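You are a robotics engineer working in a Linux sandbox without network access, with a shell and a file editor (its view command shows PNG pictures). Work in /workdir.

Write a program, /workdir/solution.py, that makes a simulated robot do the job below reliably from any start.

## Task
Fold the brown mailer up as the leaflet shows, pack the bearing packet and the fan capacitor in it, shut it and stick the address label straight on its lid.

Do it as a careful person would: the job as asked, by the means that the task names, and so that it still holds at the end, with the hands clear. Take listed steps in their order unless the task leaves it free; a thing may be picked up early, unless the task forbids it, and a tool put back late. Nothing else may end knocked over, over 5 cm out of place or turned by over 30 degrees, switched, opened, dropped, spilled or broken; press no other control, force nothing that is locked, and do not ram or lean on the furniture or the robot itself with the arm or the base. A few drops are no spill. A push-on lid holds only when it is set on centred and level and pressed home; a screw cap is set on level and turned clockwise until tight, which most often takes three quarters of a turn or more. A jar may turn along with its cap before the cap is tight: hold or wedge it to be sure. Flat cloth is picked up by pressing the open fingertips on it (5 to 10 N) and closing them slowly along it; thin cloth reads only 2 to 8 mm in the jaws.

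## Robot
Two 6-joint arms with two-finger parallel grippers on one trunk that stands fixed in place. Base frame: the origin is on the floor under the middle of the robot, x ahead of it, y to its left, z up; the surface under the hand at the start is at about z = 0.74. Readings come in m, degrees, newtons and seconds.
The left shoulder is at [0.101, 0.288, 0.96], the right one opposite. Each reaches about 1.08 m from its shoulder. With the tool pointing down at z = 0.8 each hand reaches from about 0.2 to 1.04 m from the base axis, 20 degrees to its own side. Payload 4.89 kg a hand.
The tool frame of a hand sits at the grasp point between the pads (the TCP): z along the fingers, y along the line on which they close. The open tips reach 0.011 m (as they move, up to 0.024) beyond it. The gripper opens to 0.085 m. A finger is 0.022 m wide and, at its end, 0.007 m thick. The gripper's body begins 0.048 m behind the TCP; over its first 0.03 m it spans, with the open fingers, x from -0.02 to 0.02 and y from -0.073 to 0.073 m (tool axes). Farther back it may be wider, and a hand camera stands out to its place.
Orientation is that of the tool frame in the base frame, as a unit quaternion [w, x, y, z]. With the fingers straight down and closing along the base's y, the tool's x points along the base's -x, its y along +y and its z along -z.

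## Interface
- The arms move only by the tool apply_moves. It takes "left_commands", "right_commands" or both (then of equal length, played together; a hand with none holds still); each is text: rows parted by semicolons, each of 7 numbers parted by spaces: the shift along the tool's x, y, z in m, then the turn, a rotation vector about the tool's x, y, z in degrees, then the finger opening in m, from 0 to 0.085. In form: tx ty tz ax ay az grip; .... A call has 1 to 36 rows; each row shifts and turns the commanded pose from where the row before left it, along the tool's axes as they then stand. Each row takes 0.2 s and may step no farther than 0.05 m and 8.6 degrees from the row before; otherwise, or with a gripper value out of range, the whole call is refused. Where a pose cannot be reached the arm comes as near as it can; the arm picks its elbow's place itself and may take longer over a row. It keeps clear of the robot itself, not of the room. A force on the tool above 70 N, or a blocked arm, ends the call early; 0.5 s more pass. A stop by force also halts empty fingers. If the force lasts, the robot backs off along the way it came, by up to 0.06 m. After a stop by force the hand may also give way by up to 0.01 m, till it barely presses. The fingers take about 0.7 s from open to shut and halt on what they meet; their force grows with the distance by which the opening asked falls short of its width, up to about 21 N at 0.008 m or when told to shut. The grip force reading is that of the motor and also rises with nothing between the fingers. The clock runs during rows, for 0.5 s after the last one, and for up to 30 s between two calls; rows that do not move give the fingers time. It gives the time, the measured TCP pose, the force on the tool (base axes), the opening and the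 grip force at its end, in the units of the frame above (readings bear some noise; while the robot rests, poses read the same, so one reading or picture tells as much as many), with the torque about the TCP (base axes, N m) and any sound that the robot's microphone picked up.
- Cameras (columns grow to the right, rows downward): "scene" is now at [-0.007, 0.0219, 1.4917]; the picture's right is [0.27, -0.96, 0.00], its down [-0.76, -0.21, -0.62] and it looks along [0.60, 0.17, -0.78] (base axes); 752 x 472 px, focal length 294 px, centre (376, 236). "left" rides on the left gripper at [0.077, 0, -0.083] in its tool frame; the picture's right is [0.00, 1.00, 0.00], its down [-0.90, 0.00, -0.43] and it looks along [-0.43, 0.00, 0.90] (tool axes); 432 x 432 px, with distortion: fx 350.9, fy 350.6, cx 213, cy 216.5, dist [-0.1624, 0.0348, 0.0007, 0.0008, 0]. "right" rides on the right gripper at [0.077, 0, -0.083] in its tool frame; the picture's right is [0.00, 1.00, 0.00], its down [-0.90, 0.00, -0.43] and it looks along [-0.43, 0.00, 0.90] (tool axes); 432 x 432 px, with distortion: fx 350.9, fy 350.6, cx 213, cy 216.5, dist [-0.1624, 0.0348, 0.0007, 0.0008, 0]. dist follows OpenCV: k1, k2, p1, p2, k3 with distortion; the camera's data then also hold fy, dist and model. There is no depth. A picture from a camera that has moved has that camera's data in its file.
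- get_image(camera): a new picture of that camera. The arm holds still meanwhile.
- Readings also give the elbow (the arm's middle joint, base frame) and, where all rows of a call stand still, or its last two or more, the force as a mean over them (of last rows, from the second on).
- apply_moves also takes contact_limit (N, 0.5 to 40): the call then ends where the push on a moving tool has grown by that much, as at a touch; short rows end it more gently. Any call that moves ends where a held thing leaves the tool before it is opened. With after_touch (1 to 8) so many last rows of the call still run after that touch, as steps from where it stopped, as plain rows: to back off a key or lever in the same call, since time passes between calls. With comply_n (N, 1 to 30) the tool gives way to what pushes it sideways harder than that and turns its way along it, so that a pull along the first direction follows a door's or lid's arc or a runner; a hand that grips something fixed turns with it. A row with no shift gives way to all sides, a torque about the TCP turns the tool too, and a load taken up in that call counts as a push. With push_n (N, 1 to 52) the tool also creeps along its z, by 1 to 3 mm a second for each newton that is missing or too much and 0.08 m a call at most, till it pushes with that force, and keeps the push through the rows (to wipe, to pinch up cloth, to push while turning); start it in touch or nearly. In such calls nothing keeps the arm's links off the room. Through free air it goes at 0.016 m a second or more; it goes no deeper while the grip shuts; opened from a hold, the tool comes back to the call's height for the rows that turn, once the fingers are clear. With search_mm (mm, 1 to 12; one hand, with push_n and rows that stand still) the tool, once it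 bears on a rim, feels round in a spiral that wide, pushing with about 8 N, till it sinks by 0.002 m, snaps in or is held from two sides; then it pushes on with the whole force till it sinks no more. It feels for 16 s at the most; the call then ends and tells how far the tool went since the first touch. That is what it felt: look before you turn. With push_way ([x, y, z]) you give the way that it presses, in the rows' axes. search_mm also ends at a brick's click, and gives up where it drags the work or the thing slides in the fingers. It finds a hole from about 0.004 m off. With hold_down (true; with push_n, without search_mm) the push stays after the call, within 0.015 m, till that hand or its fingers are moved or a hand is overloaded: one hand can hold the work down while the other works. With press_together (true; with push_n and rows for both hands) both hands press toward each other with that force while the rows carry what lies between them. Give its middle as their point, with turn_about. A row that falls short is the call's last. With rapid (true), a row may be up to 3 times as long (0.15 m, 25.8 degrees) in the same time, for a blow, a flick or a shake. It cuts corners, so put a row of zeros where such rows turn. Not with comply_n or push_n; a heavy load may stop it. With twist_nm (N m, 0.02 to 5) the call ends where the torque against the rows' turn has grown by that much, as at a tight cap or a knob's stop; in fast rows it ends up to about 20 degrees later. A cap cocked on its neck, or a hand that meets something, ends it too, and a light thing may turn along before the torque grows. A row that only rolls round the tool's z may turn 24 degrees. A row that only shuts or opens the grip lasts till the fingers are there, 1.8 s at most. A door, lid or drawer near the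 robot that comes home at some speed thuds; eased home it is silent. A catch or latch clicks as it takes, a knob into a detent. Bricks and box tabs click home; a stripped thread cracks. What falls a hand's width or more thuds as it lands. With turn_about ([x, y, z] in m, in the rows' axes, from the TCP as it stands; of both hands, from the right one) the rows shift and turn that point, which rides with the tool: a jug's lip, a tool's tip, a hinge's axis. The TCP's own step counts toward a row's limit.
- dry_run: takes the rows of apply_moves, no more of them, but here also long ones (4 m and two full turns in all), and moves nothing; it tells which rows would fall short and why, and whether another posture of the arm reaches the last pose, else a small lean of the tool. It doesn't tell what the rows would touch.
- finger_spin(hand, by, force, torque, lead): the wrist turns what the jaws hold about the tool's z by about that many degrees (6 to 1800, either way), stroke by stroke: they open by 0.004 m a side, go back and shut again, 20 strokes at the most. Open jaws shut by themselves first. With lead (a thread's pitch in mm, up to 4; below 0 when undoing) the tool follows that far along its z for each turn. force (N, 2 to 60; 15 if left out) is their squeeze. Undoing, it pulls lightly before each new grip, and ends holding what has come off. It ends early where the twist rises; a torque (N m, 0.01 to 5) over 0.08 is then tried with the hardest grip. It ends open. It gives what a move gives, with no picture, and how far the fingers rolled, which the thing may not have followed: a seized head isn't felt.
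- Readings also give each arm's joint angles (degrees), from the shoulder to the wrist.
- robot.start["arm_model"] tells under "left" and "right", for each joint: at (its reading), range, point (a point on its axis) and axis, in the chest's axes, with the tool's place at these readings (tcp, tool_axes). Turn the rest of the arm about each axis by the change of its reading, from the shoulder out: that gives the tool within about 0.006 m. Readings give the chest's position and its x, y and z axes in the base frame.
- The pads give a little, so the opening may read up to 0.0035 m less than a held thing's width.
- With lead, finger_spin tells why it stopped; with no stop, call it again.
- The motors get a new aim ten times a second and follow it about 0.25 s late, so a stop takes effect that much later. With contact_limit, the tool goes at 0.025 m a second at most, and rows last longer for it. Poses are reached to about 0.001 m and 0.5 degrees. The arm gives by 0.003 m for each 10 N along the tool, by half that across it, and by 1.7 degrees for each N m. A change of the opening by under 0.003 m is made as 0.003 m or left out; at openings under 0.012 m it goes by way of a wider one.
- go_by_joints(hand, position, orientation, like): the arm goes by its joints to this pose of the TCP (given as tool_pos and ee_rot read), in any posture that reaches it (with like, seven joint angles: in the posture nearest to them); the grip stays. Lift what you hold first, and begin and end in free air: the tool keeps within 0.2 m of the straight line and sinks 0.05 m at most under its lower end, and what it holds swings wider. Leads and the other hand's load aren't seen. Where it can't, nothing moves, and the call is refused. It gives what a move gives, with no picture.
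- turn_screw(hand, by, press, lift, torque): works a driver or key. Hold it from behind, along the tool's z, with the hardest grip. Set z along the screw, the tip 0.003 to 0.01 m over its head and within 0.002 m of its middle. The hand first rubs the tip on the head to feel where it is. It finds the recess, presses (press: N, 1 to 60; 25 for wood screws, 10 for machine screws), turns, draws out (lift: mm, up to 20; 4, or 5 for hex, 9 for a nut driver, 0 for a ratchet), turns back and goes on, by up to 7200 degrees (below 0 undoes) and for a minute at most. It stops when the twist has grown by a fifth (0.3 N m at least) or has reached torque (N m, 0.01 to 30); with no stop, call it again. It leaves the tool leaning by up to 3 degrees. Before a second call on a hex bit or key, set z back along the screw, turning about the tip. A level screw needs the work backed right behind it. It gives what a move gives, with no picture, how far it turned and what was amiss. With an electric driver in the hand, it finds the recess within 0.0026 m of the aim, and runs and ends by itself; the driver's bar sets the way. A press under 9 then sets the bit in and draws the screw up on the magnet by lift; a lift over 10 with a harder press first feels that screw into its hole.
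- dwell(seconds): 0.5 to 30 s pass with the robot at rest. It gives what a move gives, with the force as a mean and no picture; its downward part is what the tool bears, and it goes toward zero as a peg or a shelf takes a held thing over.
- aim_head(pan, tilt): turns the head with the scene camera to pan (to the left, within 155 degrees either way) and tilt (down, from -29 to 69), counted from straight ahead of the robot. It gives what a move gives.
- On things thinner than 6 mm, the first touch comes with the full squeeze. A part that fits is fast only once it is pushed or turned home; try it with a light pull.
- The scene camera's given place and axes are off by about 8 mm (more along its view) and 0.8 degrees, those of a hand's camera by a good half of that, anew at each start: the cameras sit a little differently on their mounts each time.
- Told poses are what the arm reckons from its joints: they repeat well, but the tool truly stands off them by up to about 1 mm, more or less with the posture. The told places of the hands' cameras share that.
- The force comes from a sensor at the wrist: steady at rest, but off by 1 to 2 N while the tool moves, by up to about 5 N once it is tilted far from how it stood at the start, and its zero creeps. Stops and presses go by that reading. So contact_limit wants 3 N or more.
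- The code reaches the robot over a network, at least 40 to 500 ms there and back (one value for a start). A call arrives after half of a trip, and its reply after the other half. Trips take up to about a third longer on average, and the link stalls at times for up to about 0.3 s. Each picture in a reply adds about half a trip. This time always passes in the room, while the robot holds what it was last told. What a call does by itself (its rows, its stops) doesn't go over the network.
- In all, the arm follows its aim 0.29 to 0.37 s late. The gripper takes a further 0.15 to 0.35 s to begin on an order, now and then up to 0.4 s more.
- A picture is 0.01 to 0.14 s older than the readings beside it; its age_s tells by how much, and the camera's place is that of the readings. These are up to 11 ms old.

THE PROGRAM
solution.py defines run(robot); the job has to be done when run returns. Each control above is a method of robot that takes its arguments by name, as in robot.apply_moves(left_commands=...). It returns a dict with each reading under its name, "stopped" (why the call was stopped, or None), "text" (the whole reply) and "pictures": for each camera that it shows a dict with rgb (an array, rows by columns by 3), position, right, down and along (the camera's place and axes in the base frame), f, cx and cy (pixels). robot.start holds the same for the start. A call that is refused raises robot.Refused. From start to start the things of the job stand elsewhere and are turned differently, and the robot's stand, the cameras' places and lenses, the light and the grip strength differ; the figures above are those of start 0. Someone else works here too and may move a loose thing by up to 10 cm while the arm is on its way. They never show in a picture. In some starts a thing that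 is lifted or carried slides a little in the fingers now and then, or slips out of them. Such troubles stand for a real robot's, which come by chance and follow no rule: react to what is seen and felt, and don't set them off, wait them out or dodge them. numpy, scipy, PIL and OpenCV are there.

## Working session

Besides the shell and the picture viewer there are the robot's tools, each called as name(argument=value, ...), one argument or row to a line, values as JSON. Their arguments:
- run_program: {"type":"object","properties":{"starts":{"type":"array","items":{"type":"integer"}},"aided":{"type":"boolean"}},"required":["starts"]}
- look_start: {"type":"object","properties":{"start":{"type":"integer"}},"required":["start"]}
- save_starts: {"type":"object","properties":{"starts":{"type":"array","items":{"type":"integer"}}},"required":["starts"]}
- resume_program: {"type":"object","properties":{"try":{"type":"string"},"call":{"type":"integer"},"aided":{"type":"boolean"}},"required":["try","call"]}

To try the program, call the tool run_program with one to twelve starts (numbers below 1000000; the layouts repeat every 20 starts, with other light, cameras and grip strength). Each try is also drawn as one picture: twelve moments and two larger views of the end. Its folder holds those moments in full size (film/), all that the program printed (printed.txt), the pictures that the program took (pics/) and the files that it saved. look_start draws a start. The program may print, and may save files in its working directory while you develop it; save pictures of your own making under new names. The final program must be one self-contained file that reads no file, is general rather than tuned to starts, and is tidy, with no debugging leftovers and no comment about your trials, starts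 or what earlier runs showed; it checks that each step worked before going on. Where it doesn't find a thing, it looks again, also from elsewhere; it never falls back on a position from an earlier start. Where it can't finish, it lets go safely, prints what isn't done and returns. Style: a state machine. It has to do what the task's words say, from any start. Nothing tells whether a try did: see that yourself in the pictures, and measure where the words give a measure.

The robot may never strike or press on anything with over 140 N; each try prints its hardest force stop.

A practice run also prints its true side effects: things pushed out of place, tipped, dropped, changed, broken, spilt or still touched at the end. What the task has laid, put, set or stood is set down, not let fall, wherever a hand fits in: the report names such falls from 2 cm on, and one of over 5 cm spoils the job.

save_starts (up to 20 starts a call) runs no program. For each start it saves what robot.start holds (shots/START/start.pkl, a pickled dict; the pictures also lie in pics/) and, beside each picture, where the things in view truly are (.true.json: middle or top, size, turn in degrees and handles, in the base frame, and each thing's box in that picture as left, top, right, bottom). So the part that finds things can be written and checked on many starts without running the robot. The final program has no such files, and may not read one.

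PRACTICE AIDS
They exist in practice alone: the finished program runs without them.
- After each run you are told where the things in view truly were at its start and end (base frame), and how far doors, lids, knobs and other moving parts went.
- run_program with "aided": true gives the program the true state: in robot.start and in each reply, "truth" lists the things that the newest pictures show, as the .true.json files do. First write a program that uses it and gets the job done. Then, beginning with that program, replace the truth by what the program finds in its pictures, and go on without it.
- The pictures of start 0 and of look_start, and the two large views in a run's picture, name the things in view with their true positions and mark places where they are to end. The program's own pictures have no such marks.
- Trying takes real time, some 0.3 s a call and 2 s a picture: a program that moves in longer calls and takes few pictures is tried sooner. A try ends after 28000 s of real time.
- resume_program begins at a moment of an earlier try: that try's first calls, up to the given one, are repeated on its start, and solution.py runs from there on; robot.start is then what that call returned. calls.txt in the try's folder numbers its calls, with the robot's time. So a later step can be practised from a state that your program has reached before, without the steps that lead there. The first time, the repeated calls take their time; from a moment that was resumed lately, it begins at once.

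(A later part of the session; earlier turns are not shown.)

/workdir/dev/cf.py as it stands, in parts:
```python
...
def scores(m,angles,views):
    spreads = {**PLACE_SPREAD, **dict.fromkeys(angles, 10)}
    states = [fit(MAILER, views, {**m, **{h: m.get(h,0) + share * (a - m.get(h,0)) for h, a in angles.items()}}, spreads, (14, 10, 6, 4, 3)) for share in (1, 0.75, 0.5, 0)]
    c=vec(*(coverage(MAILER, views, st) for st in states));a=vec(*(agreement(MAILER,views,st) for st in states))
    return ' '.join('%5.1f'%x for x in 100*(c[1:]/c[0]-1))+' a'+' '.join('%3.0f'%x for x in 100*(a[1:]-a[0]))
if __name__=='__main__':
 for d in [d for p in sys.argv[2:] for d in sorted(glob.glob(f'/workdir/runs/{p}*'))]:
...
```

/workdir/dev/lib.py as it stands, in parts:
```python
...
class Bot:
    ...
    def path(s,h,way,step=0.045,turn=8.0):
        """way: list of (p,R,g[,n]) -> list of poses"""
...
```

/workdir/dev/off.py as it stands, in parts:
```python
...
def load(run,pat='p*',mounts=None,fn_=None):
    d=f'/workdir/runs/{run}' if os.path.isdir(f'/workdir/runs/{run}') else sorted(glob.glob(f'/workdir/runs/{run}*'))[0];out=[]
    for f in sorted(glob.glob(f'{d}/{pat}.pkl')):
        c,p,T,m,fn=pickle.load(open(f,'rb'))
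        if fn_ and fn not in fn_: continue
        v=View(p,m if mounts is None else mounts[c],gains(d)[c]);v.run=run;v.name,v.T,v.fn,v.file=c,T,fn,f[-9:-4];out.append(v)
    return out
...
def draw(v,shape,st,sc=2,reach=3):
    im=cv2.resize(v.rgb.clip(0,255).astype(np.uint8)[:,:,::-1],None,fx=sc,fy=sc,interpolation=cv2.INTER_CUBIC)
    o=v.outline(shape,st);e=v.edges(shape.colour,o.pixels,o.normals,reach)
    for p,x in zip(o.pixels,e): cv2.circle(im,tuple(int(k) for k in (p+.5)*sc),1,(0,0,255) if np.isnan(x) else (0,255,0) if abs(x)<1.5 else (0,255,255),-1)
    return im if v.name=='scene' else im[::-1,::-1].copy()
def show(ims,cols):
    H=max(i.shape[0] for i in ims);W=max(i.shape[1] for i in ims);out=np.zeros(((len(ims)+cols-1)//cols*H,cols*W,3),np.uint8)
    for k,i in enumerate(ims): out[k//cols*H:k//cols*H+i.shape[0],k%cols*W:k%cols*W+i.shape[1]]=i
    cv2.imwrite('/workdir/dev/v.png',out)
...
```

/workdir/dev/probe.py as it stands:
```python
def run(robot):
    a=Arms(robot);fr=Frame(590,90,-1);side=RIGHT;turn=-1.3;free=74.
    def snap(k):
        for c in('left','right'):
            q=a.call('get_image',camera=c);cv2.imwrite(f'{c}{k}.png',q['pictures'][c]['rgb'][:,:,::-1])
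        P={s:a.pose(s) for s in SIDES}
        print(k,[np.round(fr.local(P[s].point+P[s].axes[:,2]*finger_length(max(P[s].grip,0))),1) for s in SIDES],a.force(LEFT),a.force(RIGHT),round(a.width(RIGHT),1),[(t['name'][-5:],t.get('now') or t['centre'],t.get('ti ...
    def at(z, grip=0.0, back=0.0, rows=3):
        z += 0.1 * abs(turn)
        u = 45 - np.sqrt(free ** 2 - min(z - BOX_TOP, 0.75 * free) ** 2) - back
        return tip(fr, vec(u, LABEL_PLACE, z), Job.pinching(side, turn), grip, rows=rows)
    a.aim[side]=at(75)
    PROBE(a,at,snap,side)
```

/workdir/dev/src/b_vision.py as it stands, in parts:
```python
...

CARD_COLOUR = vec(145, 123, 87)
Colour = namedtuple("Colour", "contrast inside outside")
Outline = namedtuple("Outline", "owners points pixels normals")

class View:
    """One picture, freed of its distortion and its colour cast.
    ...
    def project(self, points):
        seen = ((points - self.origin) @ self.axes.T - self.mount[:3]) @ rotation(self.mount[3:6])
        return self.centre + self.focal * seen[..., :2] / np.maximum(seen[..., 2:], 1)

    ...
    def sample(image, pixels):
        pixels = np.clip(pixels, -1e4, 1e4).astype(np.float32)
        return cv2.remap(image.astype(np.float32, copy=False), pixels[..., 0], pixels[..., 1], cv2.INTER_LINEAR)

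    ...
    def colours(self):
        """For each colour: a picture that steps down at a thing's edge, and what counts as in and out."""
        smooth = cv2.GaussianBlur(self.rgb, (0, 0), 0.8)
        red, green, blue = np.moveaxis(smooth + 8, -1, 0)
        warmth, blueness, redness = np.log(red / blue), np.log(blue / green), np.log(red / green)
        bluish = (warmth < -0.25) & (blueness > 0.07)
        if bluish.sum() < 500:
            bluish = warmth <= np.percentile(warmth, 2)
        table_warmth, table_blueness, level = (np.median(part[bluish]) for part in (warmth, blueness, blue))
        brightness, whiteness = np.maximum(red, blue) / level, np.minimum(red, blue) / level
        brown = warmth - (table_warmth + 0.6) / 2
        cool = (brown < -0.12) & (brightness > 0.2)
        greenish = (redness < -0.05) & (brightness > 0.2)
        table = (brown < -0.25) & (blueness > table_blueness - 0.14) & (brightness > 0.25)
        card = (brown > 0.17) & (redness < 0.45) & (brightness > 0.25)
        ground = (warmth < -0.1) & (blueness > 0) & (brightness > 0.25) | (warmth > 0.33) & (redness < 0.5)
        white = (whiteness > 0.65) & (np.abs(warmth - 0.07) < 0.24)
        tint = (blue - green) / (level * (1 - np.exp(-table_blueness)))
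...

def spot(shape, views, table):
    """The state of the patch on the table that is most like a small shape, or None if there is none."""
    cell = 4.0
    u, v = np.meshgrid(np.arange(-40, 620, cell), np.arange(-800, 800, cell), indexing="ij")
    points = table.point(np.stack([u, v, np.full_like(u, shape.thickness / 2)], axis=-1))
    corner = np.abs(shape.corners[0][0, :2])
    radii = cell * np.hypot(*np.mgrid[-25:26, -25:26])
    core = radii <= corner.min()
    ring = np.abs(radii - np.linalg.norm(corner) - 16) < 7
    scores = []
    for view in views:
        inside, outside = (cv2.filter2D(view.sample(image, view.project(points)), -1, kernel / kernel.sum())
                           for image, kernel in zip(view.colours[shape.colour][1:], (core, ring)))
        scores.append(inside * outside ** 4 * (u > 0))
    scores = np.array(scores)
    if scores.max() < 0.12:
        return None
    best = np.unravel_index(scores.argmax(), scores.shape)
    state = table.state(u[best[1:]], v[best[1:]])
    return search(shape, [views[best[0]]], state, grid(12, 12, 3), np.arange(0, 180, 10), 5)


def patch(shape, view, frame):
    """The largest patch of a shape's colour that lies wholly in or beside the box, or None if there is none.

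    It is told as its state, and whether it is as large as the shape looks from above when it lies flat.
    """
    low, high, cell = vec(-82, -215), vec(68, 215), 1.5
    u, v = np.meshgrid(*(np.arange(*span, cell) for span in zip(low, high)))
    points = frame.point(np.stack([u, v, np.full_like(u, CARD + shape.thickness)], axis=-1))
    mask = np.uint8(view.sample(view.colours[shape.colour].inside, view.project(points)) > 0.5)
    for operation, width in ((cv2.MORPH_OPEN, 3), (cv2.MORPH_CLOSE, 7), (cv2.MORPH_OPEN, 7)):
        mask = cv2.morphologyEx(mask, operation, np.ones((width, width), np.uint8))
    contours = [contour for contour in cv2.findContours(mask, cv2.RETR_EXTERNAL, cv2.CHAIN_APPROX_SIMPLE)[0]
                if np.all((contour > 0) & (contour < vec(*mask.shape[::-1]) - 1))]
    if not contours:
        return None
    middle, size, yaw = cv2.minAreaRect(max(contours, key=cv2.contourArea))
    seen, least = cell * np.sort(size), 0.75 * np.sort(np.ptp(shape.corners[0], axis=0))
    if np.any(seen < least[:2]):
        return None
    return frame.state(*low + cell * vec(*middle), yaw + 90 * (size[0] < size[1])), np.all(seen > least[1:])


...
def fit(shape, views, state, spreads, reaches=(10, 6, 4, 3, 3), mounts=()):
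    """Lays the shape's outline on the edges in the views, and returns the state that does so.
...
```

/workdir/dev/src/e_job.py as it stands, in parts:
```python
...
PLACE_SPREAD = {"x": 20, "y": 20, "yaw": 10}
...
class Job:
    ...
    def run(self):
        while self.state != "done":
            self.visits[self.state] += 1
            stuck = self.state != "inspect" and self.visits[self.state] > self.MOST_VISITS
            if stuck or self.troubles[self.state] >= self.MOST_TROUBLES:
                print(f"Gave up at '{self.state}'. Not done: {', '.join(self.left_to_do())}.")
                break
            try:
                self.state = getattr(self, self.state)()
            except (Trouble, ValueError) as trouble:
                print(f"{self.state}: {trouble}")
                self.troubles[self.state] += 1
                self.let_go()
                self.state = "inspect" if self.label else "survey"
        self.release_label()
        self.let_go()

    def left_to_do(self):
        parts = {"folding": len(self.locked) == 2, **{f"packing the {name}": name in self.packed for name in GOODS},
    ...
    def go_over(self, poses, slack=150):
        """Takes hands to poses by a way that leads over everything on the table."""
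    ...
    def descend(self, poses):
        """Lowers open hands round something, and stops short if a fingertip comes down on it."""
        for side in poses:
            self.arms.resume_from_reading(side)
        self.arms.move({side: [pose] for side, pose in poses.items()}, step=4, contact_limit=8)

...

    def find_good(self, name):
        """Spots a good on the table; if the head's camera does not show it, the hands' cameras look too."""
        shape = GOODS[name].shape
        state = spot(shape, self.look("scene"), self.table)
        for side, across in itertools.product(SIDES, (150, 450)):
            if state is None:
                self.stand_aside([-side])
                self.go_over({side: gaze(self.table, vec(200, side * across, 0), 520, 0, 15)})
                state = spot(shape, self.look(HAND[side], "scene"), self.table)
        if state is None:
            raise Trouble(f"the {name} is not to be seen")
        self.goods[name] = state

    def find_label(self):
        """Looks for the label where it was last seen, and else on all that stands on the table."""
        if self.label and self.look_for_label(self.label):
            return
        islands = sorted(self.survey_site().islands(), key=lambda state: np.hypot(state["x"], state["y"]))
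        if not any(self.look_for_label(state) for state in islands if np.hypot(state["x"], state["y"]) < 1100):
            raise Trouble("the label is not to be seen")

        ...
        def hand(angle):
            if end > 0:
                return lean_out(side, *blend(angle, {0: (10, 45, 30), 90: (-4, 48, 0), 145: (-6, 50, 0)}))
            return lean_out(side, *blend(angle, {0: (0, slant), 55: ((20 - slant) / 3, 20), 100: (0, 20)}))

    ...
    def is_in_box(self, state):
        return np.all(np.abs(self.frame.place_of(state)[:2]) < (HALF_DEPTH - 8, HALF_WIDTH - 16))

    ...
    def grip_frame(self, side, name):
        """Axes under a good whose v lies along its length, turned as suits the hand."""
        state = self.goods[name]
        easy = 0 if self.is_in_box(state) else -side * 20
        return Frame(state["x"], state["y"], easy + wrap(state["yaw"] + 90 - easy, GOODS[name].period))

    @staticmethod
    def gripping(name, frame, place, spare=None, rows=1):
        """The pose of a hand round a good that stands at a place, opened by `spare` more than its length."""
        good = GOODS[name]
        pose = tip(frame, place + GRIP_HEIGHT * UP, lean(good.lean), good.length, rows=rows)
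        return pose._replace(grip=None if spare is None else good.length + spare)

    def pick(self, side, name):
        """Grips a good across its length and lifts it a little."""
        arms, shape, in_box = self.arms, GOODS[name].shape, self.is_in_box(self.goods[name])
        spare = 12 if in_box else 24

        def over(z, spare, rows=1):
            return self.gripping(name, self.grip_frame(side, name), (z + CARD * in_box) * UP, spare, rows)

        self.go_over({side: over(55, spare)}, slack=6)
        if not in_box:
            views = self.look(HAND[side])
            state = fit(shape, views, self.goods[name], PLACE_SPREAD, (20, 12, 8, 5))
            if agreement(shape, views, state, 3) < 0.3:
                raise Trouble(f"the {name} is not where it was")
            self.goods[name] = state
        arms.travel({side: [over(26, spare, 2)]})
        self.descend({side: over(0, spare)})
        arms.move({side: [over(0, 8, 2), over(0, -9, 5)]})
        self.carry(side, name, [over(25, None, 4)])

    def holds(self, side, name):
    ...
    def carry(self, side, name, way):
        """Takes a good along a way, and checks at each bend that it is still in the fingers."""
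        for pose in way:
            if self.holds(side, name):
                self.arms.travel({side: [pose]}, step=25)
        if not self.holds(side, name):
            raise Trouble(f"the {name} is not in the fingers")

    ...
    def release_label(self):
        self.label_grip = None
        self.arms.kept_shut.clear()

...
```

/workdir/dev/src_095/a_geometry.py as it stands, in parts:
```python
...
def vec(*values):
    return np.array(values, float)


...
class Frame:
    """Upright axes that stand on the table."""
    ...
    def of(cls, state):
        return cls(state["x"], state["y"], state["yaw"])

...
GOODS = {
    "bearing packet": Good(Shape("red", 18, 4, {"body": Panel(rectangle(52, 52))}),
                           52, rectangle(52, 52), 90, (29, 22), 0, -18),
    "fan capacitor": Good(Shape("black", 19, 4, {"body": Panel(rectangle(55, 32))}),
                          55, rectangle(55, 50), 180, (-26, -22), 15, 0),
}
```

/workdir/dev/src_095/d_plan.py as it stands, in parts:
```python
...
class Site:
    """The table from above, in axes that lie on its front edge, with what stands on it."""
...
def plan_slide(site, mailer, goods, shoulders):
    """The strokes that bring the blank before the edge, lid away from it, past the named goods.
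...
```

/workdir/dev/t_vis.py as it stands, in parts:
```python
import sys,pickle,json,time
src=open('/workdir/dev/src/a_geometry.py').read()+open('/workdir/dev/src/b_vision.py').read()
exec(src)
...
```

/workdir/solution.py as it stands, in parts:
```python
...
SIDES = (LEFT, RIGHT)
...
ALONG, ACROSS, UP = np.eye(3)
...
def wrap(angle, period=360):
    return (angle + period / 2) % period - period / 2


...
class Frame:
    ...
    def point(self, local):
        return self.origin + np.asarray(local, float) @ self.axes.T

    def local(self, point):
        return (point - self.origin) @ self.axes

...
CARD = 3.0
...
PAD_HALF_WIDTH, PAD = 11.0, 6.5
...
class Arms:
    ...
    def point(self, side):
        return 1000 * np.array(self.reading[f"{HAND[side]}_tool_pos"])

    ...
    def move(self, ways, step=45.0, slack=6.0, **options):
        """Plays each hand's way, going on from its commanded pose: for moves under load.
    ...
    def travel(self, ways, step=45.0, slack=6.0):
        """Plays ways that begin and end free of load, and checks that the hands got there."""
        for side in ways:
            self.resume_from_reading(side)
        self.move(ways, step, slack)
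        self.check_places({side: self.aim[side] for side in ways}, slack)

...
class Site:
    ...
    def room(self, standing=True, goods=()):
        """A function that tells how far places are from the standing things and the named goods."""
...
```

```bash
cd /workdir; awk '{printf "%s:%s:%s  ", $1,$2,substr($4,1,3)}' runs/101_start122/calls.txt; echo; ls runs/102_start122/state_00*; dev/l 'bring|pick|look_cl|park|slide|SEEN' 102 | head -24 | cut -c1-170; cat dev/src/d_plan.py
```

```text
1:3.2:app  2:3.6:get  3:7.8:app  4:8.1:get  5:8.6:get  6:12.3:app  7:12.7:get  8:13.2:get  9:17.1:app  10:17.5:get  11:18.0:get  12:22.6:app  13:22.9:get  14:23.4:get  15:23.9:get  16:27.7:app  17:28.0:get  18:32.2:app  19:32.5:get  20:33.0:get  21:33.6:get  22:38.9:app  23:39.2:get  24:42.4:app  25:42.7:get  26:44.2:app  27:46.9:app  28:48.6:app  29:50.1:app  30:51.9:app  31:54.1:app  32:55.6:app  33:59.0:app  34:63.2:app  35:63.5:get  36:63.9:get  37:64.4:get  38:68.8:app  39:69.1:get  40:69.6:get  41:70.0:get  42:75.3:app  43:76.8:app  44:78.5:app  45:80.3:app  46:81.9:app  47:83.7:app  48:87.9:app  49:88.2:get  50:88.7:get  51:89.1:get  52:93.6:app  53:93.9:get  54:94.4:get  55:94.9:get  56:100.0:app  57:101.6:app  58:103.4:app  59:105.1:app  60:106.7:app  61:108.4:app  62:112.8:app  63:113.3:get  64:113.8:get  65:114.3:get  66:118.7:app  67:119.0:get  68:119.5:get  69:120.0:get  70:125.1:app  71:126.6:app  72:128.4:app  73:130.1:app  74:131.8:app  75:133.5:app  76:137.6:app  77:137.9:get  78:138.4:get  79:139.0:get  80:143.4:app  81:143.7:get  82:144.2:get  83:144.8:get  84:149.5:app  85:151.1:app  86:152.9:app  87:154.7:app  88:156.3:app  89:158.1:app  90:162.3:app  91:162.6:get  92:163.1:get  93:163.5:get  94:165.6:app  95:167.2:app  96:171.3:app  97:173.1:app  98:174.6:app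  99:178.7:app  
runs/102_start122/state_0000_survey.pk
runs/102_start122/state_0017_bring_to_edge.pk
runs/102_start122/state_0035_bring_to_edge.pk
runs/102_start122/state_0052_bring_to_edge.pk
runs/102_start122/state_0080_bring_to_edge.pk
== 102_start122
   SEEN agree=0.97 depth=235.5 y=109 yaw=-102.3 err -0.8,1.5,0.7 
   SEEN find_label address label 721.3,-197.1,-36.0 err 0.3,0.9,0.0
STATE bring_to_edge call 17
   SEEN agree=0.97 depth=235.5 y=109 yaw=-102.3 err -0.8,1.5,0.7 
#22 [39] look_closely:1527 l:-111.5,-171.2,193.8 F=0,-1,2 w=85.0
   SEEN look_closely fan capacitor 426.5,254.5,126.9 err -4.5,-2.5,-0.1
#24 [42] pick:1556 l:-106.6,-188.4,70.3 F=0,-0,1 w=79.3
#26 [44] pick:1563 l:-107.9,-187.9,41.1 F=0,-0,0 w=79.3
#27 [47] pick:1564 l:-107.5,-187.5,13.7 F=-0,-0,1 w=79.3
#28 [50] pick:1565 l:-107.3,-187.4,7.4 F=-0,-1,1 w=56.5
#29 [52] pick:1566 l:-107.5,-187.2,33.5 F=-0,-0,-0 w=56.5 | capacitor@431,257,35,-53,1
   SEEN pick fan capacitor 428.1,254.5,127.8 
STATE bring_to_edge call 35
   SEEN agree=0.97 depth=235.5 y=109 yaw=-102.3 err -0.8,1.5,0.7 
#40 [79] slide:1155 l:-79.2,-161.2,49.1 F=-0,-1,1 r:79.0,163.7,49.1 F=1,-1,0
   SEEN agree=0.69 depth=235.9 y=109 yaw=-102.5 err -0.4,1.4,0.5 
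#44 [82] slide:1157 l:-78.4,-162.7,7.9 F=-0,-1,1 r:78.3,163.7,8.0 F=0,-1,1
#45 [85] slide:1160 l:-77.9,-162.8,-0.3 F=-0,-0,1 STOP stopped in row 11 (left hand): the force on the tool changed by as muc
#46 [88] slide:1160 r:78.5,163.0,-0.2 F=-0,-0,1 STOP stopped in row 13 (right hand): the force on the tool changed by as mu
#47 [90] slide:1170 l:-74.3,-158.5,-0.5 F=-1,-1,3 r:74.5,159.4,-0.2 F=2,1,2
#48 [91] slide:1170 l:-74.2,-158.7,-0.5 F=-1,2,3 r:74.1,159.3,-0.2 F=3,0,3
#49 [93] slide:1170 l:-58.4,-171.2,-0.4 F=-4,-1,4 r:57.3,159.6,-0.3 F=3,1,2 | mailer@582,111,2,173,0
#50 [94] slide:1170 l:-57.0,-171.1,-0.3 F=-2,0,3 r:57.5,160.4,-0.1 F=4,-1,3 | mailer@577,111,2,179,0


# ---------------------------------------------------------------- planning on the table

OVERHANG_DEPTH, BOX_DEPTH = 23.0, 85.0
EASY_REACH = 760.0
BALANCE = 55.0
PLAY = 1.5
CORNER = vec(HALF_DEPTH + PAD_HALF_WIDTH + PLAY, EAR_END + PAD + PLAY, 0)

# Two fingertips in opposite inner corners of the blank cage it. `corners` holds the left
# and the right hand's corner, `easy` the blank's yaw at which the hands stand side by side.
Cage = namedtuple("Cage", "corners easy")
CAGES = [Cage({side: CORNER * (side * along, side * across, 0) for side in SIDES}, easy)
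         for along, across, easy in ((-1, 1, -25), (1, 1, 25), (1, -1, 155), (-1, -1, 205))]
PUSH = Cage({side: CORNER * (1, side, 0) for side in SIDES}, 0)


class Site:
    """The table from above, in axes that lie on its front edge, with what stands on it."""

    CELL = 4.0
    LOW, HIGH = vec(-300, -900), vec(800, 900)

    def __init__(self, frame, views, mailer, goods):
        self.frame, self.goods = frame, goods
        u, v = np.meshgrid(*(np.arange(low, high, self.CELL) for low, high in zip(self.LOW, self.HIGH)), indexing="ij")
        points = frame.point(np.stack([u, v, 0 * u], axis=-1))
        free = u < 20
        for view in views:
            covered = view.silhouette(MAILER, mailer)
            near = cv2.dilate(covered, np.ones((5, 5), np.uint8)) > 0
            table = view.colours["ground"].inside | (covered > 0) | near & view.colours["card"].inside
            free |= view.sample(table, view.project(points)) > 0.5
        for state in goods.values():
            free |= np.linalg.norm(points - Frame.of(state).origin, axis=-1) < 60
        self.standing = cv2.morphologyEx((~free).astype(np.uint8), cv2.MORPH_OPEN, np.ones((5, 5), np.uint8))

    def islands(self):
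        """The front ends of the small things that stand by themselves."""
        count, numbers = cv2.connectedComponents(self.standing)
        islands = [self.LOW + self.CELL * np.argwhere(numbers == number) for number in range(1, count)]
        return [self.frame.state(*island[island[:, 0] < island[:, 0].min() + 60].mean(axis=0))
                for island in islands if 50 ** 2 < len(island) * self.CELL ** 2 < 260 ** 2]

    def cells(self, places):
        return ((places[..., :2] - self.LOW) / self.CELL)[..., ::-1]

    def room(self, standing=True, goods=()):
        """A function that tells how far places are from the standing things and the named goods."""
        taken = self.standing * np.uint8(standing)
        for name in goods:
            corners = Frame.of(self.goods[name]).point([(u, v, 0) for u, v in GOODS[name].footprint])
            cv2.fillConvexPoly(taken, np.round(16 * self.cells(self.frame.local(corners))).astype(np.int32), 1, shift=4)
        distance = self.CELL * np.minimum(cv2.distanceTransform(1 - taken, cv2.DIST_L2, 5), 100)
        return lambda places: View.sample(distance, self.cells(places))


def folding_room(site, goods, across):
    """How much room is to spare for the hands if the blank is folded at these places along the edge."""
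    def least(room, *zones):
        zone = np.vstack([grid(length / 2, width, 10) + (length / 2, 0) for length, width in zones])
        return room(zone + np.column_stack([0 * across, across])[:, None]).min(axis=1)

    return np.minimum(least(site.room(), (220, 340), (340, 150)),
                      least(site.room(False, goods), (300, 240), (340, 150)))


def plan_slide(site, mailer, goods, shoulders):
    """The strokes that bring the blank before the edge, lid away from it, past the named goods.

    Each stroke is a cage and a list of the blank's states. None if there is no way.
    """
    step, turn, regrip = 12.0, 6.0, 400.0
    start = site.frame.place_of(Frame.of(mailer).state(BALANCE))
    u = start[0] + step * np.arange(min(0, np.ceil((45 - start[0]) / step)), max(1, (330 - start[0]) / step))
    v = start[1] + step * np.arange(-35, 36)
    yaws = start[2] + np.arange(0, 360, turn)
    middles = np.stack(np.meshgrid(u, v, indexing="ij"), axis=-1).reshape(-1, 1, 2)
    first = np.linalg.norm(middles[:, 0] - start[:2], axis=1).argmin()

    def placed(points, yaw):
        return middles + ((points - BALANCE * ALONG) @ rotation(UP * yaw).T)[:, :2]

    anything, standing = site.room(True, goods), site.room()
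    gaps = np.array([anything(placed(MAILER.points[::3], yaw)).min(axis=1) for yaw in yaws])
    blank_cost = np.where(gaps >= min(10, gaps[0, first] - 1), 1 + (np.maximum(35 - gaps, 0) / 10) ** 2, np.inf)
    costs = np.full((len(CAGES), *gaps.shape), np.inf)
    for (index, cage), (layer, yaw) in itertools.product(enumerate(CAGES), enumerate(yaws)):
        if abs(wrap(yaw - cage.easy)) <= 74:
            fingers = placed(np.array([cage.corners[side] for side in SIDES]), yaw)
            stretch = np.linalg.norm(fingers - [site.frame.local(shoulders[side])[:2] for side in SIDES], axis=-1)
            fits = (anything(fingers) > 20) & (standing(fingers) > 65) & (stretch < 880)
            crowding = (np.maximum(110 - standing(fingers).min(axis=1), 0) / 20) ** 2
            overhang = 20 * np.maximum(6 - fingers[..., 0].min(axis=1), 0)
            costs[index, layer] = np.where(fits.all(axis=1), blank_cost[layer] + crowding + overhang, np.inf)
    costs = costs.reshape(len(CAGES), len(yaws), len(u), len(v))
    costs[:, :, [0, -1]] = np.where(np.isclose(u[[0, -1], None], start[0]), costs[:, :, [0, -1]], np.inf)

    nodes = np.arange(costs.size).reshape(costs.shape)
    usable = np.flatnonzero(np.isfinite(costs))
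    where = np.array(np.unravel_index(usable, costs.shape))
    moves = [((0, *move), np.linalg.norm(move * vec(20, step, step)), 0)
             for move in itertools.product((-1, 0, 1), repeat=3) if any(move)]
    moves += [((change, 0, 0, 0), 0, regrip) for change in range(1, len(CAGES))]
    links = []
    for move, length, extra in moves:
        targets = np.ravel_multi_index(where + np.array(move)[:, None], costs.shape, ("wrap", "wrap", "clip", "clip"))
        keep = np.isfinite(costs.flat[targets])
        links.append((usable[keep], targets[keep], length * costs.flat[targets[keep]] + extra))
    sources, targets, weights = (np.concatenate(column) for column in zip(*links))
    graph = coo_matrix((weights, (sources, targets)), shape=(costs.size, costs.size)).tocsr()
    totals, before, _ = dijkstra(graph, indices=nodes.reshape(len(CAGES), len(yaws), -1)[:, 0, first],
                                 return_predecessors=True, min_only=True)

    base_y = site.frame.point(np.column_stack([0 * v, v, 0 * v]))[:, 1]
    spare = folding_room(site, goods, v)
    place_cost = np.where((spare > 8) & (np.abs(base_y - 40) < 160),
                          ((base_y - 20) / 4) ** 2 + 20 * np.maximum(30 - spare, 0), np.inf)
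    staged = (np.abs(wrap(yaws)) <= turn / 2)[:, None, None] & (np.abs(u - 160) <= 20)[:, None]
    totals = np.where(staged, totals.reshape(costs.shape) + place_cost, np.inf)
    if not np.isfinite(totals.min()):
        return None
    path = [totals.argmin()]
    while before[path[-1]] >= 0:
        path.append(before[path[-1]])
    strokes = []
    for index, group in itertools.groupby(zip(*np.unravel_index(path[::-1], costs.shape)), key=lambda node: node[0]):
        states = [Frame.of(site.frame.state(u[row], v[column], yaws[layer])).state(-BALANCE)
                  for _, layer, row, column in group]
        strokes.append((CAGES[index], states))
    return strokes


def plan_parking(site, name, strokes, shoulder):
    """The nearest place for a good that is clear of the blank's way and of the folding."""
    places = grid(180, 800, 15) + (240, 0)
    way = np.vstack([MAILER.place(state, MAILER.owners, MAILER.points)[::6]
                     for _, states in strokes for state in states])
    last = site.frame.place_of(strokes[-1][1][-1])
    way = np.vstack([site.frame.local(way)[:, :2], grid(160, 250, 20) + (160, last[1])])
    from_way = np.linalg.norm(places[:, None] - way, axis=-1).min(axis=1)
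    from_others = site.room(True, [other for other in site.goods if other != name])(places[None])[0]
    stretch = np.linalg.norm(places - site.frame.local(shoulder)[:2], axis=1)
    cost = np.linalg.norm(places - site.frame.place_of(site.goods[name])[:2], axis=1)
    cost += 10 * np.maximum(95 - from_others, 0) + 10 * np.maximum(90 - from_way, 0)
    cost[(from_way < 55) | (from_others < 55) | (stretch > EASY_REACH - 60) | (stretch < 400)] = np.inf
    if not np.isfinite(cost.min()):
        raise Trouble(f"there is no free place for the {name}")
    return places[cost.argmin()]


def plan_station(site, label, side):
    """The place for the packed box: in easy reach, and clear of the hand that fetches the label."""
    places = grid(90, 300, 10) + (BOX_DEPTH + 90, 0)
    zone = grid(115, 150, 10) + (45, 0)
    spare = site.room()(zone + places[:, None]).min(axis=1)
    approach = site.frame.local(Frame.of(label).point(np.linspace(-200 * ALONG, 0 * ALONG, 20)))[:, :2]
    outside = np.maximum(np.abs(approach - places[:, None]) - (HALF_DEPTH, HALF_WIDTH), 0)
    from_approach = np.linalg.norm(outside, axis=-1).min(axis=1)
    x, y, _ = site.frame.point(np.column_stack([places, np.zeros(len(places))])).T
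    cost = np.hypot(2 * (x - 550), y + side * 90)
    cost += 10 * np.maximum(20 - spare, 0) + 10 * np.maximum(70 - from_approach, 0)
    return site.frame.state(*places[cost.argmin()])
```

```bash
cd /workdir; ls runs/101_start122/pics | grep png | head -30 | tr '\n' ' '; cat runs/101_start122/pics/$(ls runs/101_start122/pics | grep json | head -1) | head -c 600; cat >> dev/off.py <<'E'
import json
def pics(run,names,state):
    d=pickle.load(open(state,'rb'))[0];out=[]
    for n in names:
        p=json.load(open(f'/workdir/runs/{run}/pics/{n}.json'));p['rgb']=cv2.imread(f'/workdir/runs/{run}/pics/{n}.png')[:,:,::-1]
        c=n.split('_')[1];v=View(p,d['mounts'][c],d['gains'][c]);v.name=c;out.append(v)
    return out,d
E
```

```text
000_left.png 000_right.png 000_scene.png 002_scene.png 004_left.png 005_right.png 008_left.png 009_right.png 012_left.png 013_right.png 016_scene.png 017_left.png 018_right.png 020_right.png 023_scene.png 024_left.png 025_right.png 028_left.png 030_left.png 044_scene.png 045_left.png 046_right.png 049_scene.png 050_left.png 051_right.png 062_scene.png 063_left.png 064_right.png 067_scene.png 068_left.png {"position": [0.5619, 0.3733, 1.0703], "right": [0.0032, 1.0, 0.0005], "down": [0.9028, -0.0032, 0.4301], "along": [0.4301, -0.001, -0.9029], "f": 350.9, "cx": 213.0, "cy": 216.5, "fy": 350.6, "dist": [-0.1624, 0.0348, 0.0007, 0.0008, 0], "model": "radial", "age_s": 0.038}
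```

```bash
cd /workdir; cat > /tmp/t.py <<'E'
exec(open('/workdir/dev/off.py').read())
S='/workdir/runs/102_start122/state_0017_bring_to_edge.pk'
vs,d=pics('101_start122',['049_scene','050_left','051_right'],S)
table=Frame.of(d['table']);m=d['mailer'];print(d['table'],m)
G={}
for n in GOODS:
    st=spot(GOODS[n].shape,vs,table);print(n,st)
    if st: G[n]=fit(GOODS[n].shape,vs,st,PLACE_SPREAD,(4,3,3));print('  fit',G[n])
site=Site(table,vs,m,G);sh={1:vec(101,288,960),-1:vec(101,-288,960)}
for stay in ([],['bearing packet'],['fan capacitor'],list(G)):
    s=plan_slide(site,m,stay,sh);print(stay,s and len(s))
v2,_=pics('101_start122',['028_left','030_left'],S)
show([draw(vs[0],GOODS['fan capacitor'].shape,G['fan capacitor'],1)]+[draw(v,GOODS['fan capacitor'].shape,dict(x=431,y=257,yaw=-53),1) for v in v2]+[cv2.cvtColor(site.standing[::-1,::-1]*255,cv2.COLOR_GRAY2BGR)],2)
E
python3 /tmp/t.py
```

```text
{'x': np.float64(353.0609195966105), 'y': np.float64(59.40964643681206), 'yaw': np.float64(0.46601602655104557)} {'x': np.float64(588.1707230410626), 'y': np.float64(109.47223533229834), 'yaw': np.float64(-102.32337744392906)}
bearing packet {'x': np.float64(439.58531552369436), 'y': np.float64(358.14786611706603), 'yaw': np.float64(60.466016026551046)}
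  fit {'x': np.float64(442.1394892016198), 'y': np.float64(359.34767986680436), 'yaw': np.float64(60.99261939217599)}
fan capacitor {'x': np.float64(403.9512767996047), 'y': np.float64(684.8443459432536), 'yaw': np.float64(90.46601602655107)}
  fit {'x': np.float64(407.1811964204673), 'y': np.float64(686.4776315405462), 'yaw': np.float64(88.58634318128428)}
[] None
['bearing packet'] None
['fan capacitor'] None
['bearing packet', 'fan capacitor'] None
```

View /workdir/dev/v.png

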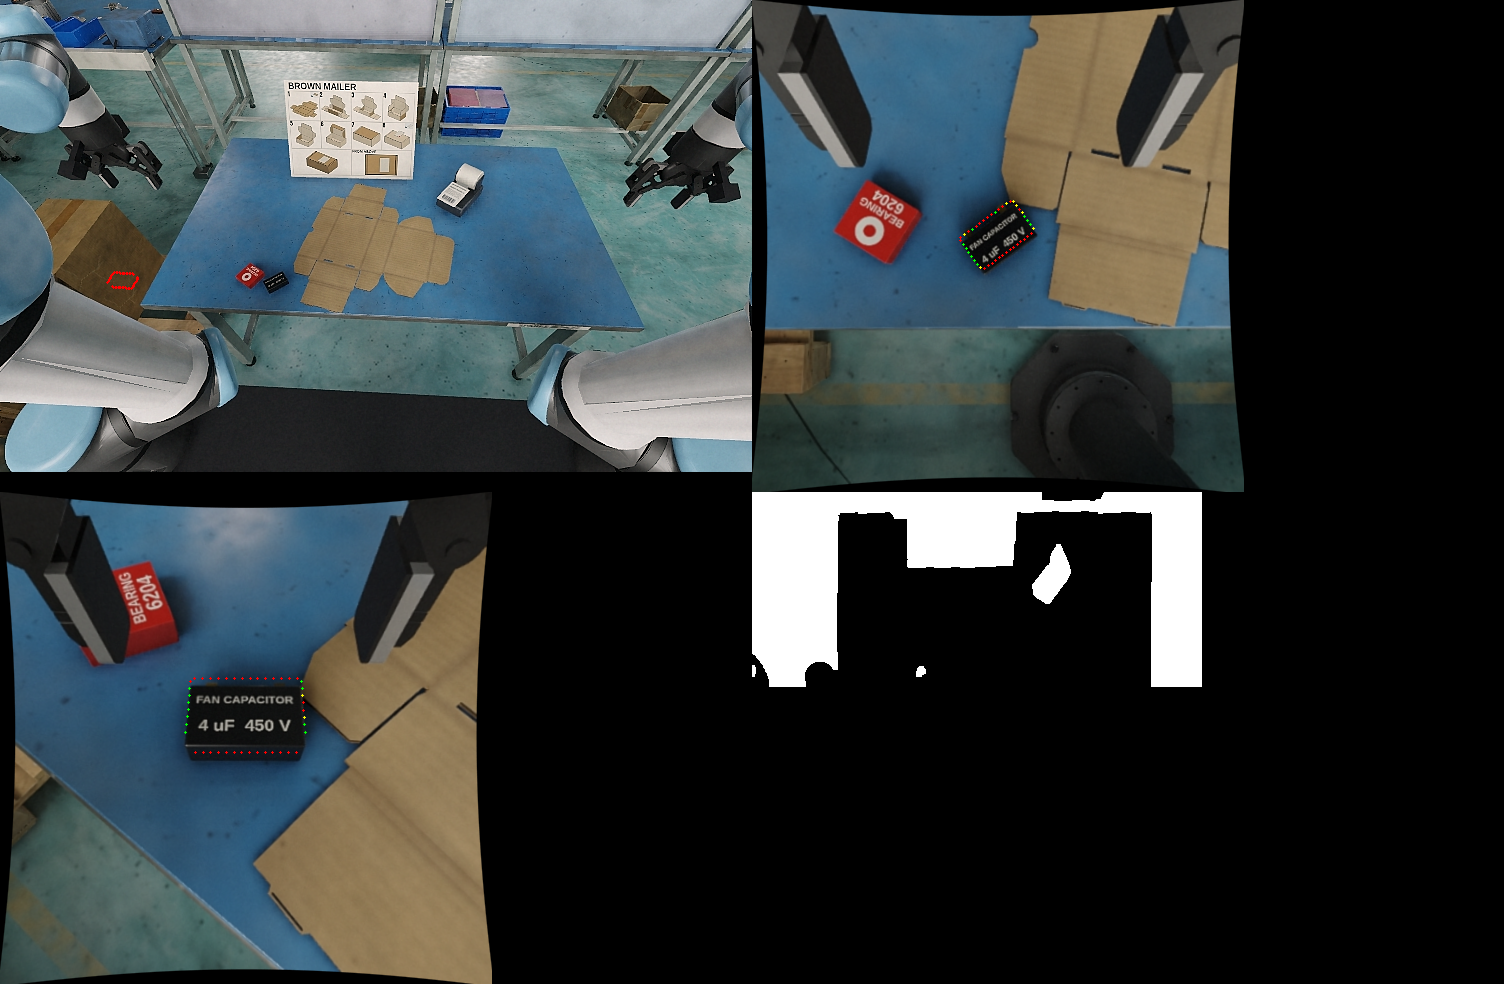

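```bash
cd /workdir; cat > dev/ts.py <<'E'
exec(open('/workdir/dev/off.py').read())
from multiprocessing import Pool
import builtins
def scored(shape,views,table):
    global _best
    return spot(shape,views,table)
def one(run):
    out=[]
    try:
        vs=load(run,fn_=('find_good','survey_site'))
        d=pickle.load(open(sorted(glob.glob(f'/workdir/runs/{run}/state_*'))[-1],'rb'))[0];table=Frame.of(d['table'])
    except Exception as e: return []
    groups=[]
    for v in vs:
        if v.name=='scene' and not(groups and groups[-1][-1].fn=='find_good' and groups[-1][-1].name!='scene'): groups.append([v])
        elif groups and v.fn=='survey_site': groups[-1].append(v)
    for g in groups[:1]+groups[-3:]:
        for n in GOODS:
            t=g[-1].T.get(n)
            if not t or t['centre'][2]>0.7505: continue
            st=spot(GOODS[n].shape,g,table)
            out.append((run,g[0].file,len(g),n[:3],None if st is None else round(float(np.hypot(st['x']-1000*t['centre'][0],st['y']-1000*t['centre'][1]))),round(float(SC[-1]),2)))
    return out
SC=[0]
import inspect
src=open('/workdir/dev/src/b_vision.py').read();src=src[src.index('def spot('):src.index('def patch(')].replace("    if scores.max() <","    SC.append(scores.max())\n    if scores.max() <");exec(src)
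if __name__=='__main__':
    runs=[os.path.basename(d) for d in sorted(glob.glob('/workdir/runs/0[6-9]*')+glob.glob('/workdir/runs/102*')) if glob.glob(d+'/p000*.pkl')]
    with Pool(2) as p: R=sum(p.map(one,runs),[])
    print(len(runs),len(R),sorted(set(r for r in R if r[4] is None or r[4]>20)))
    for n in('bea','fan'): print(n,np.percentile([r[5] for r in R if r[3]==n and r[4] is not None and r[4]<=20],[0,2,10,50,90]).round(2).tolist())
E
time timeout 570 python3 dev/ts.py
cat > /tmp/t.py <<'E'
exec(open('/workdir/dev/ts.py').read().split("if __name__")[0])
S='/workdir/runs/102_start122/state_0017_bring_to_edge.pk'
vs,d=pics('101_start122',['049_scene','050_left','051_right'],S)
table=Frame.of(d['table'])
for v in vs:
    for n in GOODS: st=spot(GOODS[n].shape,[v],table);print(v.name,n,st and vec(st['x'],st['y']),SC[-1])
v=vs[1];c=v.colours['black'];show([v.rgb.clip(0,255).astype(np.uint8)[::-1,::-1,::-1],np.uint8(np.dstack([c.outside*255,c.inside*255,0*c.inside]))[::-1,::-1]],2)
E
python3 /tmp/t.py
```

```text
44 310 [('073_start39', 'p0207', 1, 'bea', 40, 0.21), ('081_start23', 'p0255', 1, 'bea', None, 0.12), ('081_start23', 'p0259', 1, 'bea', 43, 0.13)]
bea [0.68, 0.74, 0.94, 1.0, 1.0]
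fan [0.28, 0.56, 0.97, 1.0, 1.0]
scene bearing packet [439.6 358.1] 0.9055996
scene fan capacitor [427.3 285. ] 0.6006687
left bearing packet [446.6 358.2] 0.7001884
left fan capacitor [404.  684.8] 0.7142857
right bearing packet None 0.0
right fan capacitor [ 707.4 -343.7] 0.23761362
real	0m16.849s
user	0m26.088s
sys	0m3.298s
```

View /workdir/dev/v.png

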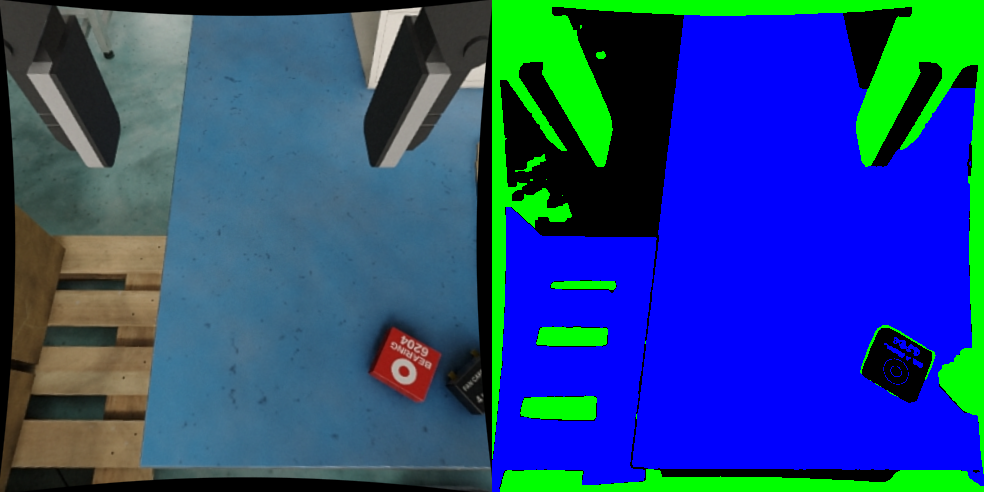

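```bash
cd /workdir; cat > /tmp/t.py <<'E'
exec(open('/workdir/dev/off.py').read())
R=[];few=[]
for run in [os.path.basename(d) for d in sorted(glob.glob('/workdir/runs/0[89]*')+glob.glob('/workdir/runs/102*')) if glob.glob(d+'/p000*.pkl')][::2]:
    for v in load(run)[::2]:
        smooth = cv2.GaussianBlur(v.rgb, (0, 0), 0.8)
        red, green, blue = np.moveaxis(smooth + 8, -1, 0)
        warmth, blueness = np.log(red / blue), np.log(blue / green)
        b=(warmth < -0.25) & (blueness > 0.07)
        if b.sum()<500:
            b=warmth <= np.percentile(warmth, 2);few.append((run,v.file,v.fn,v.name,[round(float(np.median(p[b])),2) for p in (warmth,blueness,blue)]))
        else: R.append([np.median(p[b]) for p in (warmth,blueness,blue)])
np.set_printoptions(precision=2)
print(len(R),np.percentile(R,[0,5,50,95,100],axis=0));print(len(few),*few[:14],sep='\n')
E
python3 /tmp/t.py
```

```text
429 [[ -0.84   0.09 107.81]
 [ -0.79   0.15 124.88]
 [ -0.67   0.22 148.98]
 [ -0.48   0.26 168.05]
 [ -0.38   0.31 198.79]]
2
('081_start23', 'p0274', 'stow', 'left', [-0.06, 0.02, 39.63])
('088_start68', 'p0246', 'stow', 'left', [-0.08, 0.04, 192.44])
```

```bash
cd /workdir; python3 - <<'E'
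p='dev/src/b_vision.py';s=open(p).read()
s=s.replace('''CARD_COLOUR = vec(145, 123, 87)
''','''CARD_COLOUR = vec(145, 123, 87)
TABLE_TONES = -0.67, 0.22, 150.0
''')
s=s.replace('''        if bluish.sum() < 500:
            bluish = warmth <= np.percentile(warmth, 2)
        table_warmth, table_blueness, level = (np.median(part[bluish]) for part in (warmth, blueness, blue))
''','''        table_warmth, table_blueness, level = TABLE_TONES
        if bluish.sum() > 500:
            table_warmth, table_blueness, level = (np.median(part[bluish]) for part in (warmth, blueness, blue))
''')
s=s.replace('''        inside, outside = (cv2.filter2D(view.sample(image, view.project(points)), -1, kernel / kernel.sum())
                           for image, kernel in zip(view.colours[shape.colour][1:], (core, ring)))
        scores.append(inside * outside ** 4 * (u > 0))
''','''        pixels, colours = view.project(points), view.colours
        top = np.uint8(view.sample(colours["ground"].inside, pixels) > 0.5)
        top = cv2.morphologyEx(top, cv2.MORPH_OPEN, np.ones((7, 7), np.uint8))
        if top.any():
            cv2.fillConvexPoly(top, cv2.convexHull(cv2.findNonZero(top)), 1)
        _, inside, outside = colours[shape.colour]
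        neighbours = (colours["red"].inside | colours["black"].inside) & ~inside
        inside, outside = (cv2.filter2D(view.sample(image, pixels), -1, kernel / kernel.sum())
                           for image, kernel in ((inside, core), (outside | neighbours, ring)))
        scores.append(inside * outside ** 4 * top * (u > 0))
''')
open(p,'w').write(s)
p='dev/src/e_job.py';s=open(p).read()
s=s.replace('''        """Axes under a good whose v lies along its length, turned as suits the hand."""
        state = self.goods[name]
        easy = 0 if self.is_in_box(state) else -side * 20
        return Frame(state["x"], state["y"], easy + wrap(state["yaw"] + 90 - easy, GOODS[name].period))
''','''        """Axes under a good whose v lies along its length, turned as suits the hand and leaves the fingers room."""
        state, period = self.goods[name], GOODS[name].period
        easy = 0 if self.is_in_box(state) else -side * 20
        turn = wrap(state["yaw"] + 90 - easy, period)
        turns = [turn] if self.is_in_box(state) else [turn, wrap(turn + period, 180)]
        return max((Frame(state["x"], state["y"], easy + turn) for turn in turns),
                   key=lambda frame: self.spare_opening(name, frame))

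    def spare_opening(self, name, frame):
        """How much wider than a good's length the fingers are to open, so as to keep clear of the other good."""
        reach = GOODS[name].length / 2 + PAD
        fingers = frame.point([(u * PAD_HALF_WIDTH, side * reach, 0) for u in (-1, 0, 1) for side in SIDES])
        spare = 12 if self.is_in_box(self.goods[name]) else 24
        for other in self.goods.keys() - {name}:
            beyond = np.abs(Frame.of(self.goods[other]).local(fingers)) - GOODS[other].shape.corners[0].max(axis=0)
            spare = min(spare, 2 * np.linalg.norm(np.maximum(beyond[:, :2], 0), axis=1).min() - 6)
        return spare
''')
s=s.replace('''        spare = 12 if in_box else 24

        def over(z, spare, rows=1):
            return self.gripping(name, self.grip_frame(side, name), (z + CARD * in_box) * UP, spare, rows)

        self.go_over({side: over(55, spare)}, slack=6)
''','''
        def over(z, spare=None, rows=1):
            frame = self.grip_frame(side, name)
            spare = spare or max(self.spare_opening(name, frame), 10)
            return self.gripping(name, frame, (z + CARD * in_box) * UP, spare, rows)

        self.go_over({side: over(55)}, slack=6)
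''')
s=s.replace('''        arms.travel({side: [over(26, spare, 2)]})
        self.descend({side: over(0, spare)})
        arms.move({side: [over(0, 8, 2), over(0, -9, 5)]})
        self.carry(side, name, [over(25, None, 4)])
''','''        arms.travel({side: [over(26, rows=2)]})
        self.descend({side: over(0)})
        arms.move({side: [over(0, 8, 2), over(0, -9, 5)]})
        self.carry(side, name, [over(25, -9, 4)])
''')
s=s.replace('''        self.release_label()
        self.labelled = True
        arms.move({side: [at(78, 8, 0, 4), at(78, 8, 12, 4), at(78, 8, 30, 6), at(100, 8, 70, 6)]})
''','''        # The label clings to the lower finger, which must not drive it into the lid as it opens.
        arms.move({side: [at(81, back=-1)]})
        self.release_label()
        self.labelled = True
        arms.move({side: [at(81, 13, -1, 5)]})
        arms.move({side: [at(81, 13, 16, 8), at(81, 13, 32, 5), at(100, 13, 70, 6)]})
''')
open(p,'w').write(s)
E
timeout 570 python3 dev/ts.py; cat > /tmp/t.py <<'E'
exec(open('/workdir/dev/ts.py').read().split("if __name__")[0])
S='/workdir/runs/102_start122/state_0017_bring_to_edge.pk'
vs,d=pics('101_start122',['049_scene','050_left','051_right'],S)
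table=Frame.of(d['table'])
for v in vs:
    for n in GOODS: st=spot(GOODS[n].shape,[v],table);print(v.name,n,st and vec(st['x'],st['y']),SC[-1])
E
python3 /tmp/t.py
cat dev/src/*.py dev/probe.py > solution.py; cat >> solution.py <<'E'
def PROBE(a,at,snap,side):
    snap(0)
    a.move({side: [at(81,back=-1)]});snap(1)
    a.move({side: [at(81, 13, -1, 5)]});snap(2)
    a.move({side: [at(81, 13, 16, 8), at(81, 13, 32, 5), at(100, 13, 70, 6)]});snap(3)
E
```

```text
44 310 [('073_start39', 'p0207', 1, 'bea', 40, 0.21), ('081_start23', 'p0255', 1, 'bea', None, 0.12), ('081_start23', 'p0259', 1, 'bea', 43, 0.13)]
bea [0.68, 0.74, 0.94, 1.0, 1.0]
fan [0.28, 0.56, 0.97, 1.0, 1.0]
scene bearing packet [439.6 357.1] 0.99335027
scene fan capacitor [426.1 287. ] 0.886533
left bearing packet [446.7 359.2] 0.8680852
left fan capacitor [731.7 340.4] 0.2513691
right bearing packet None 0.0
right fan capacitor [ 707.4 -343.7] 0.23761362
```

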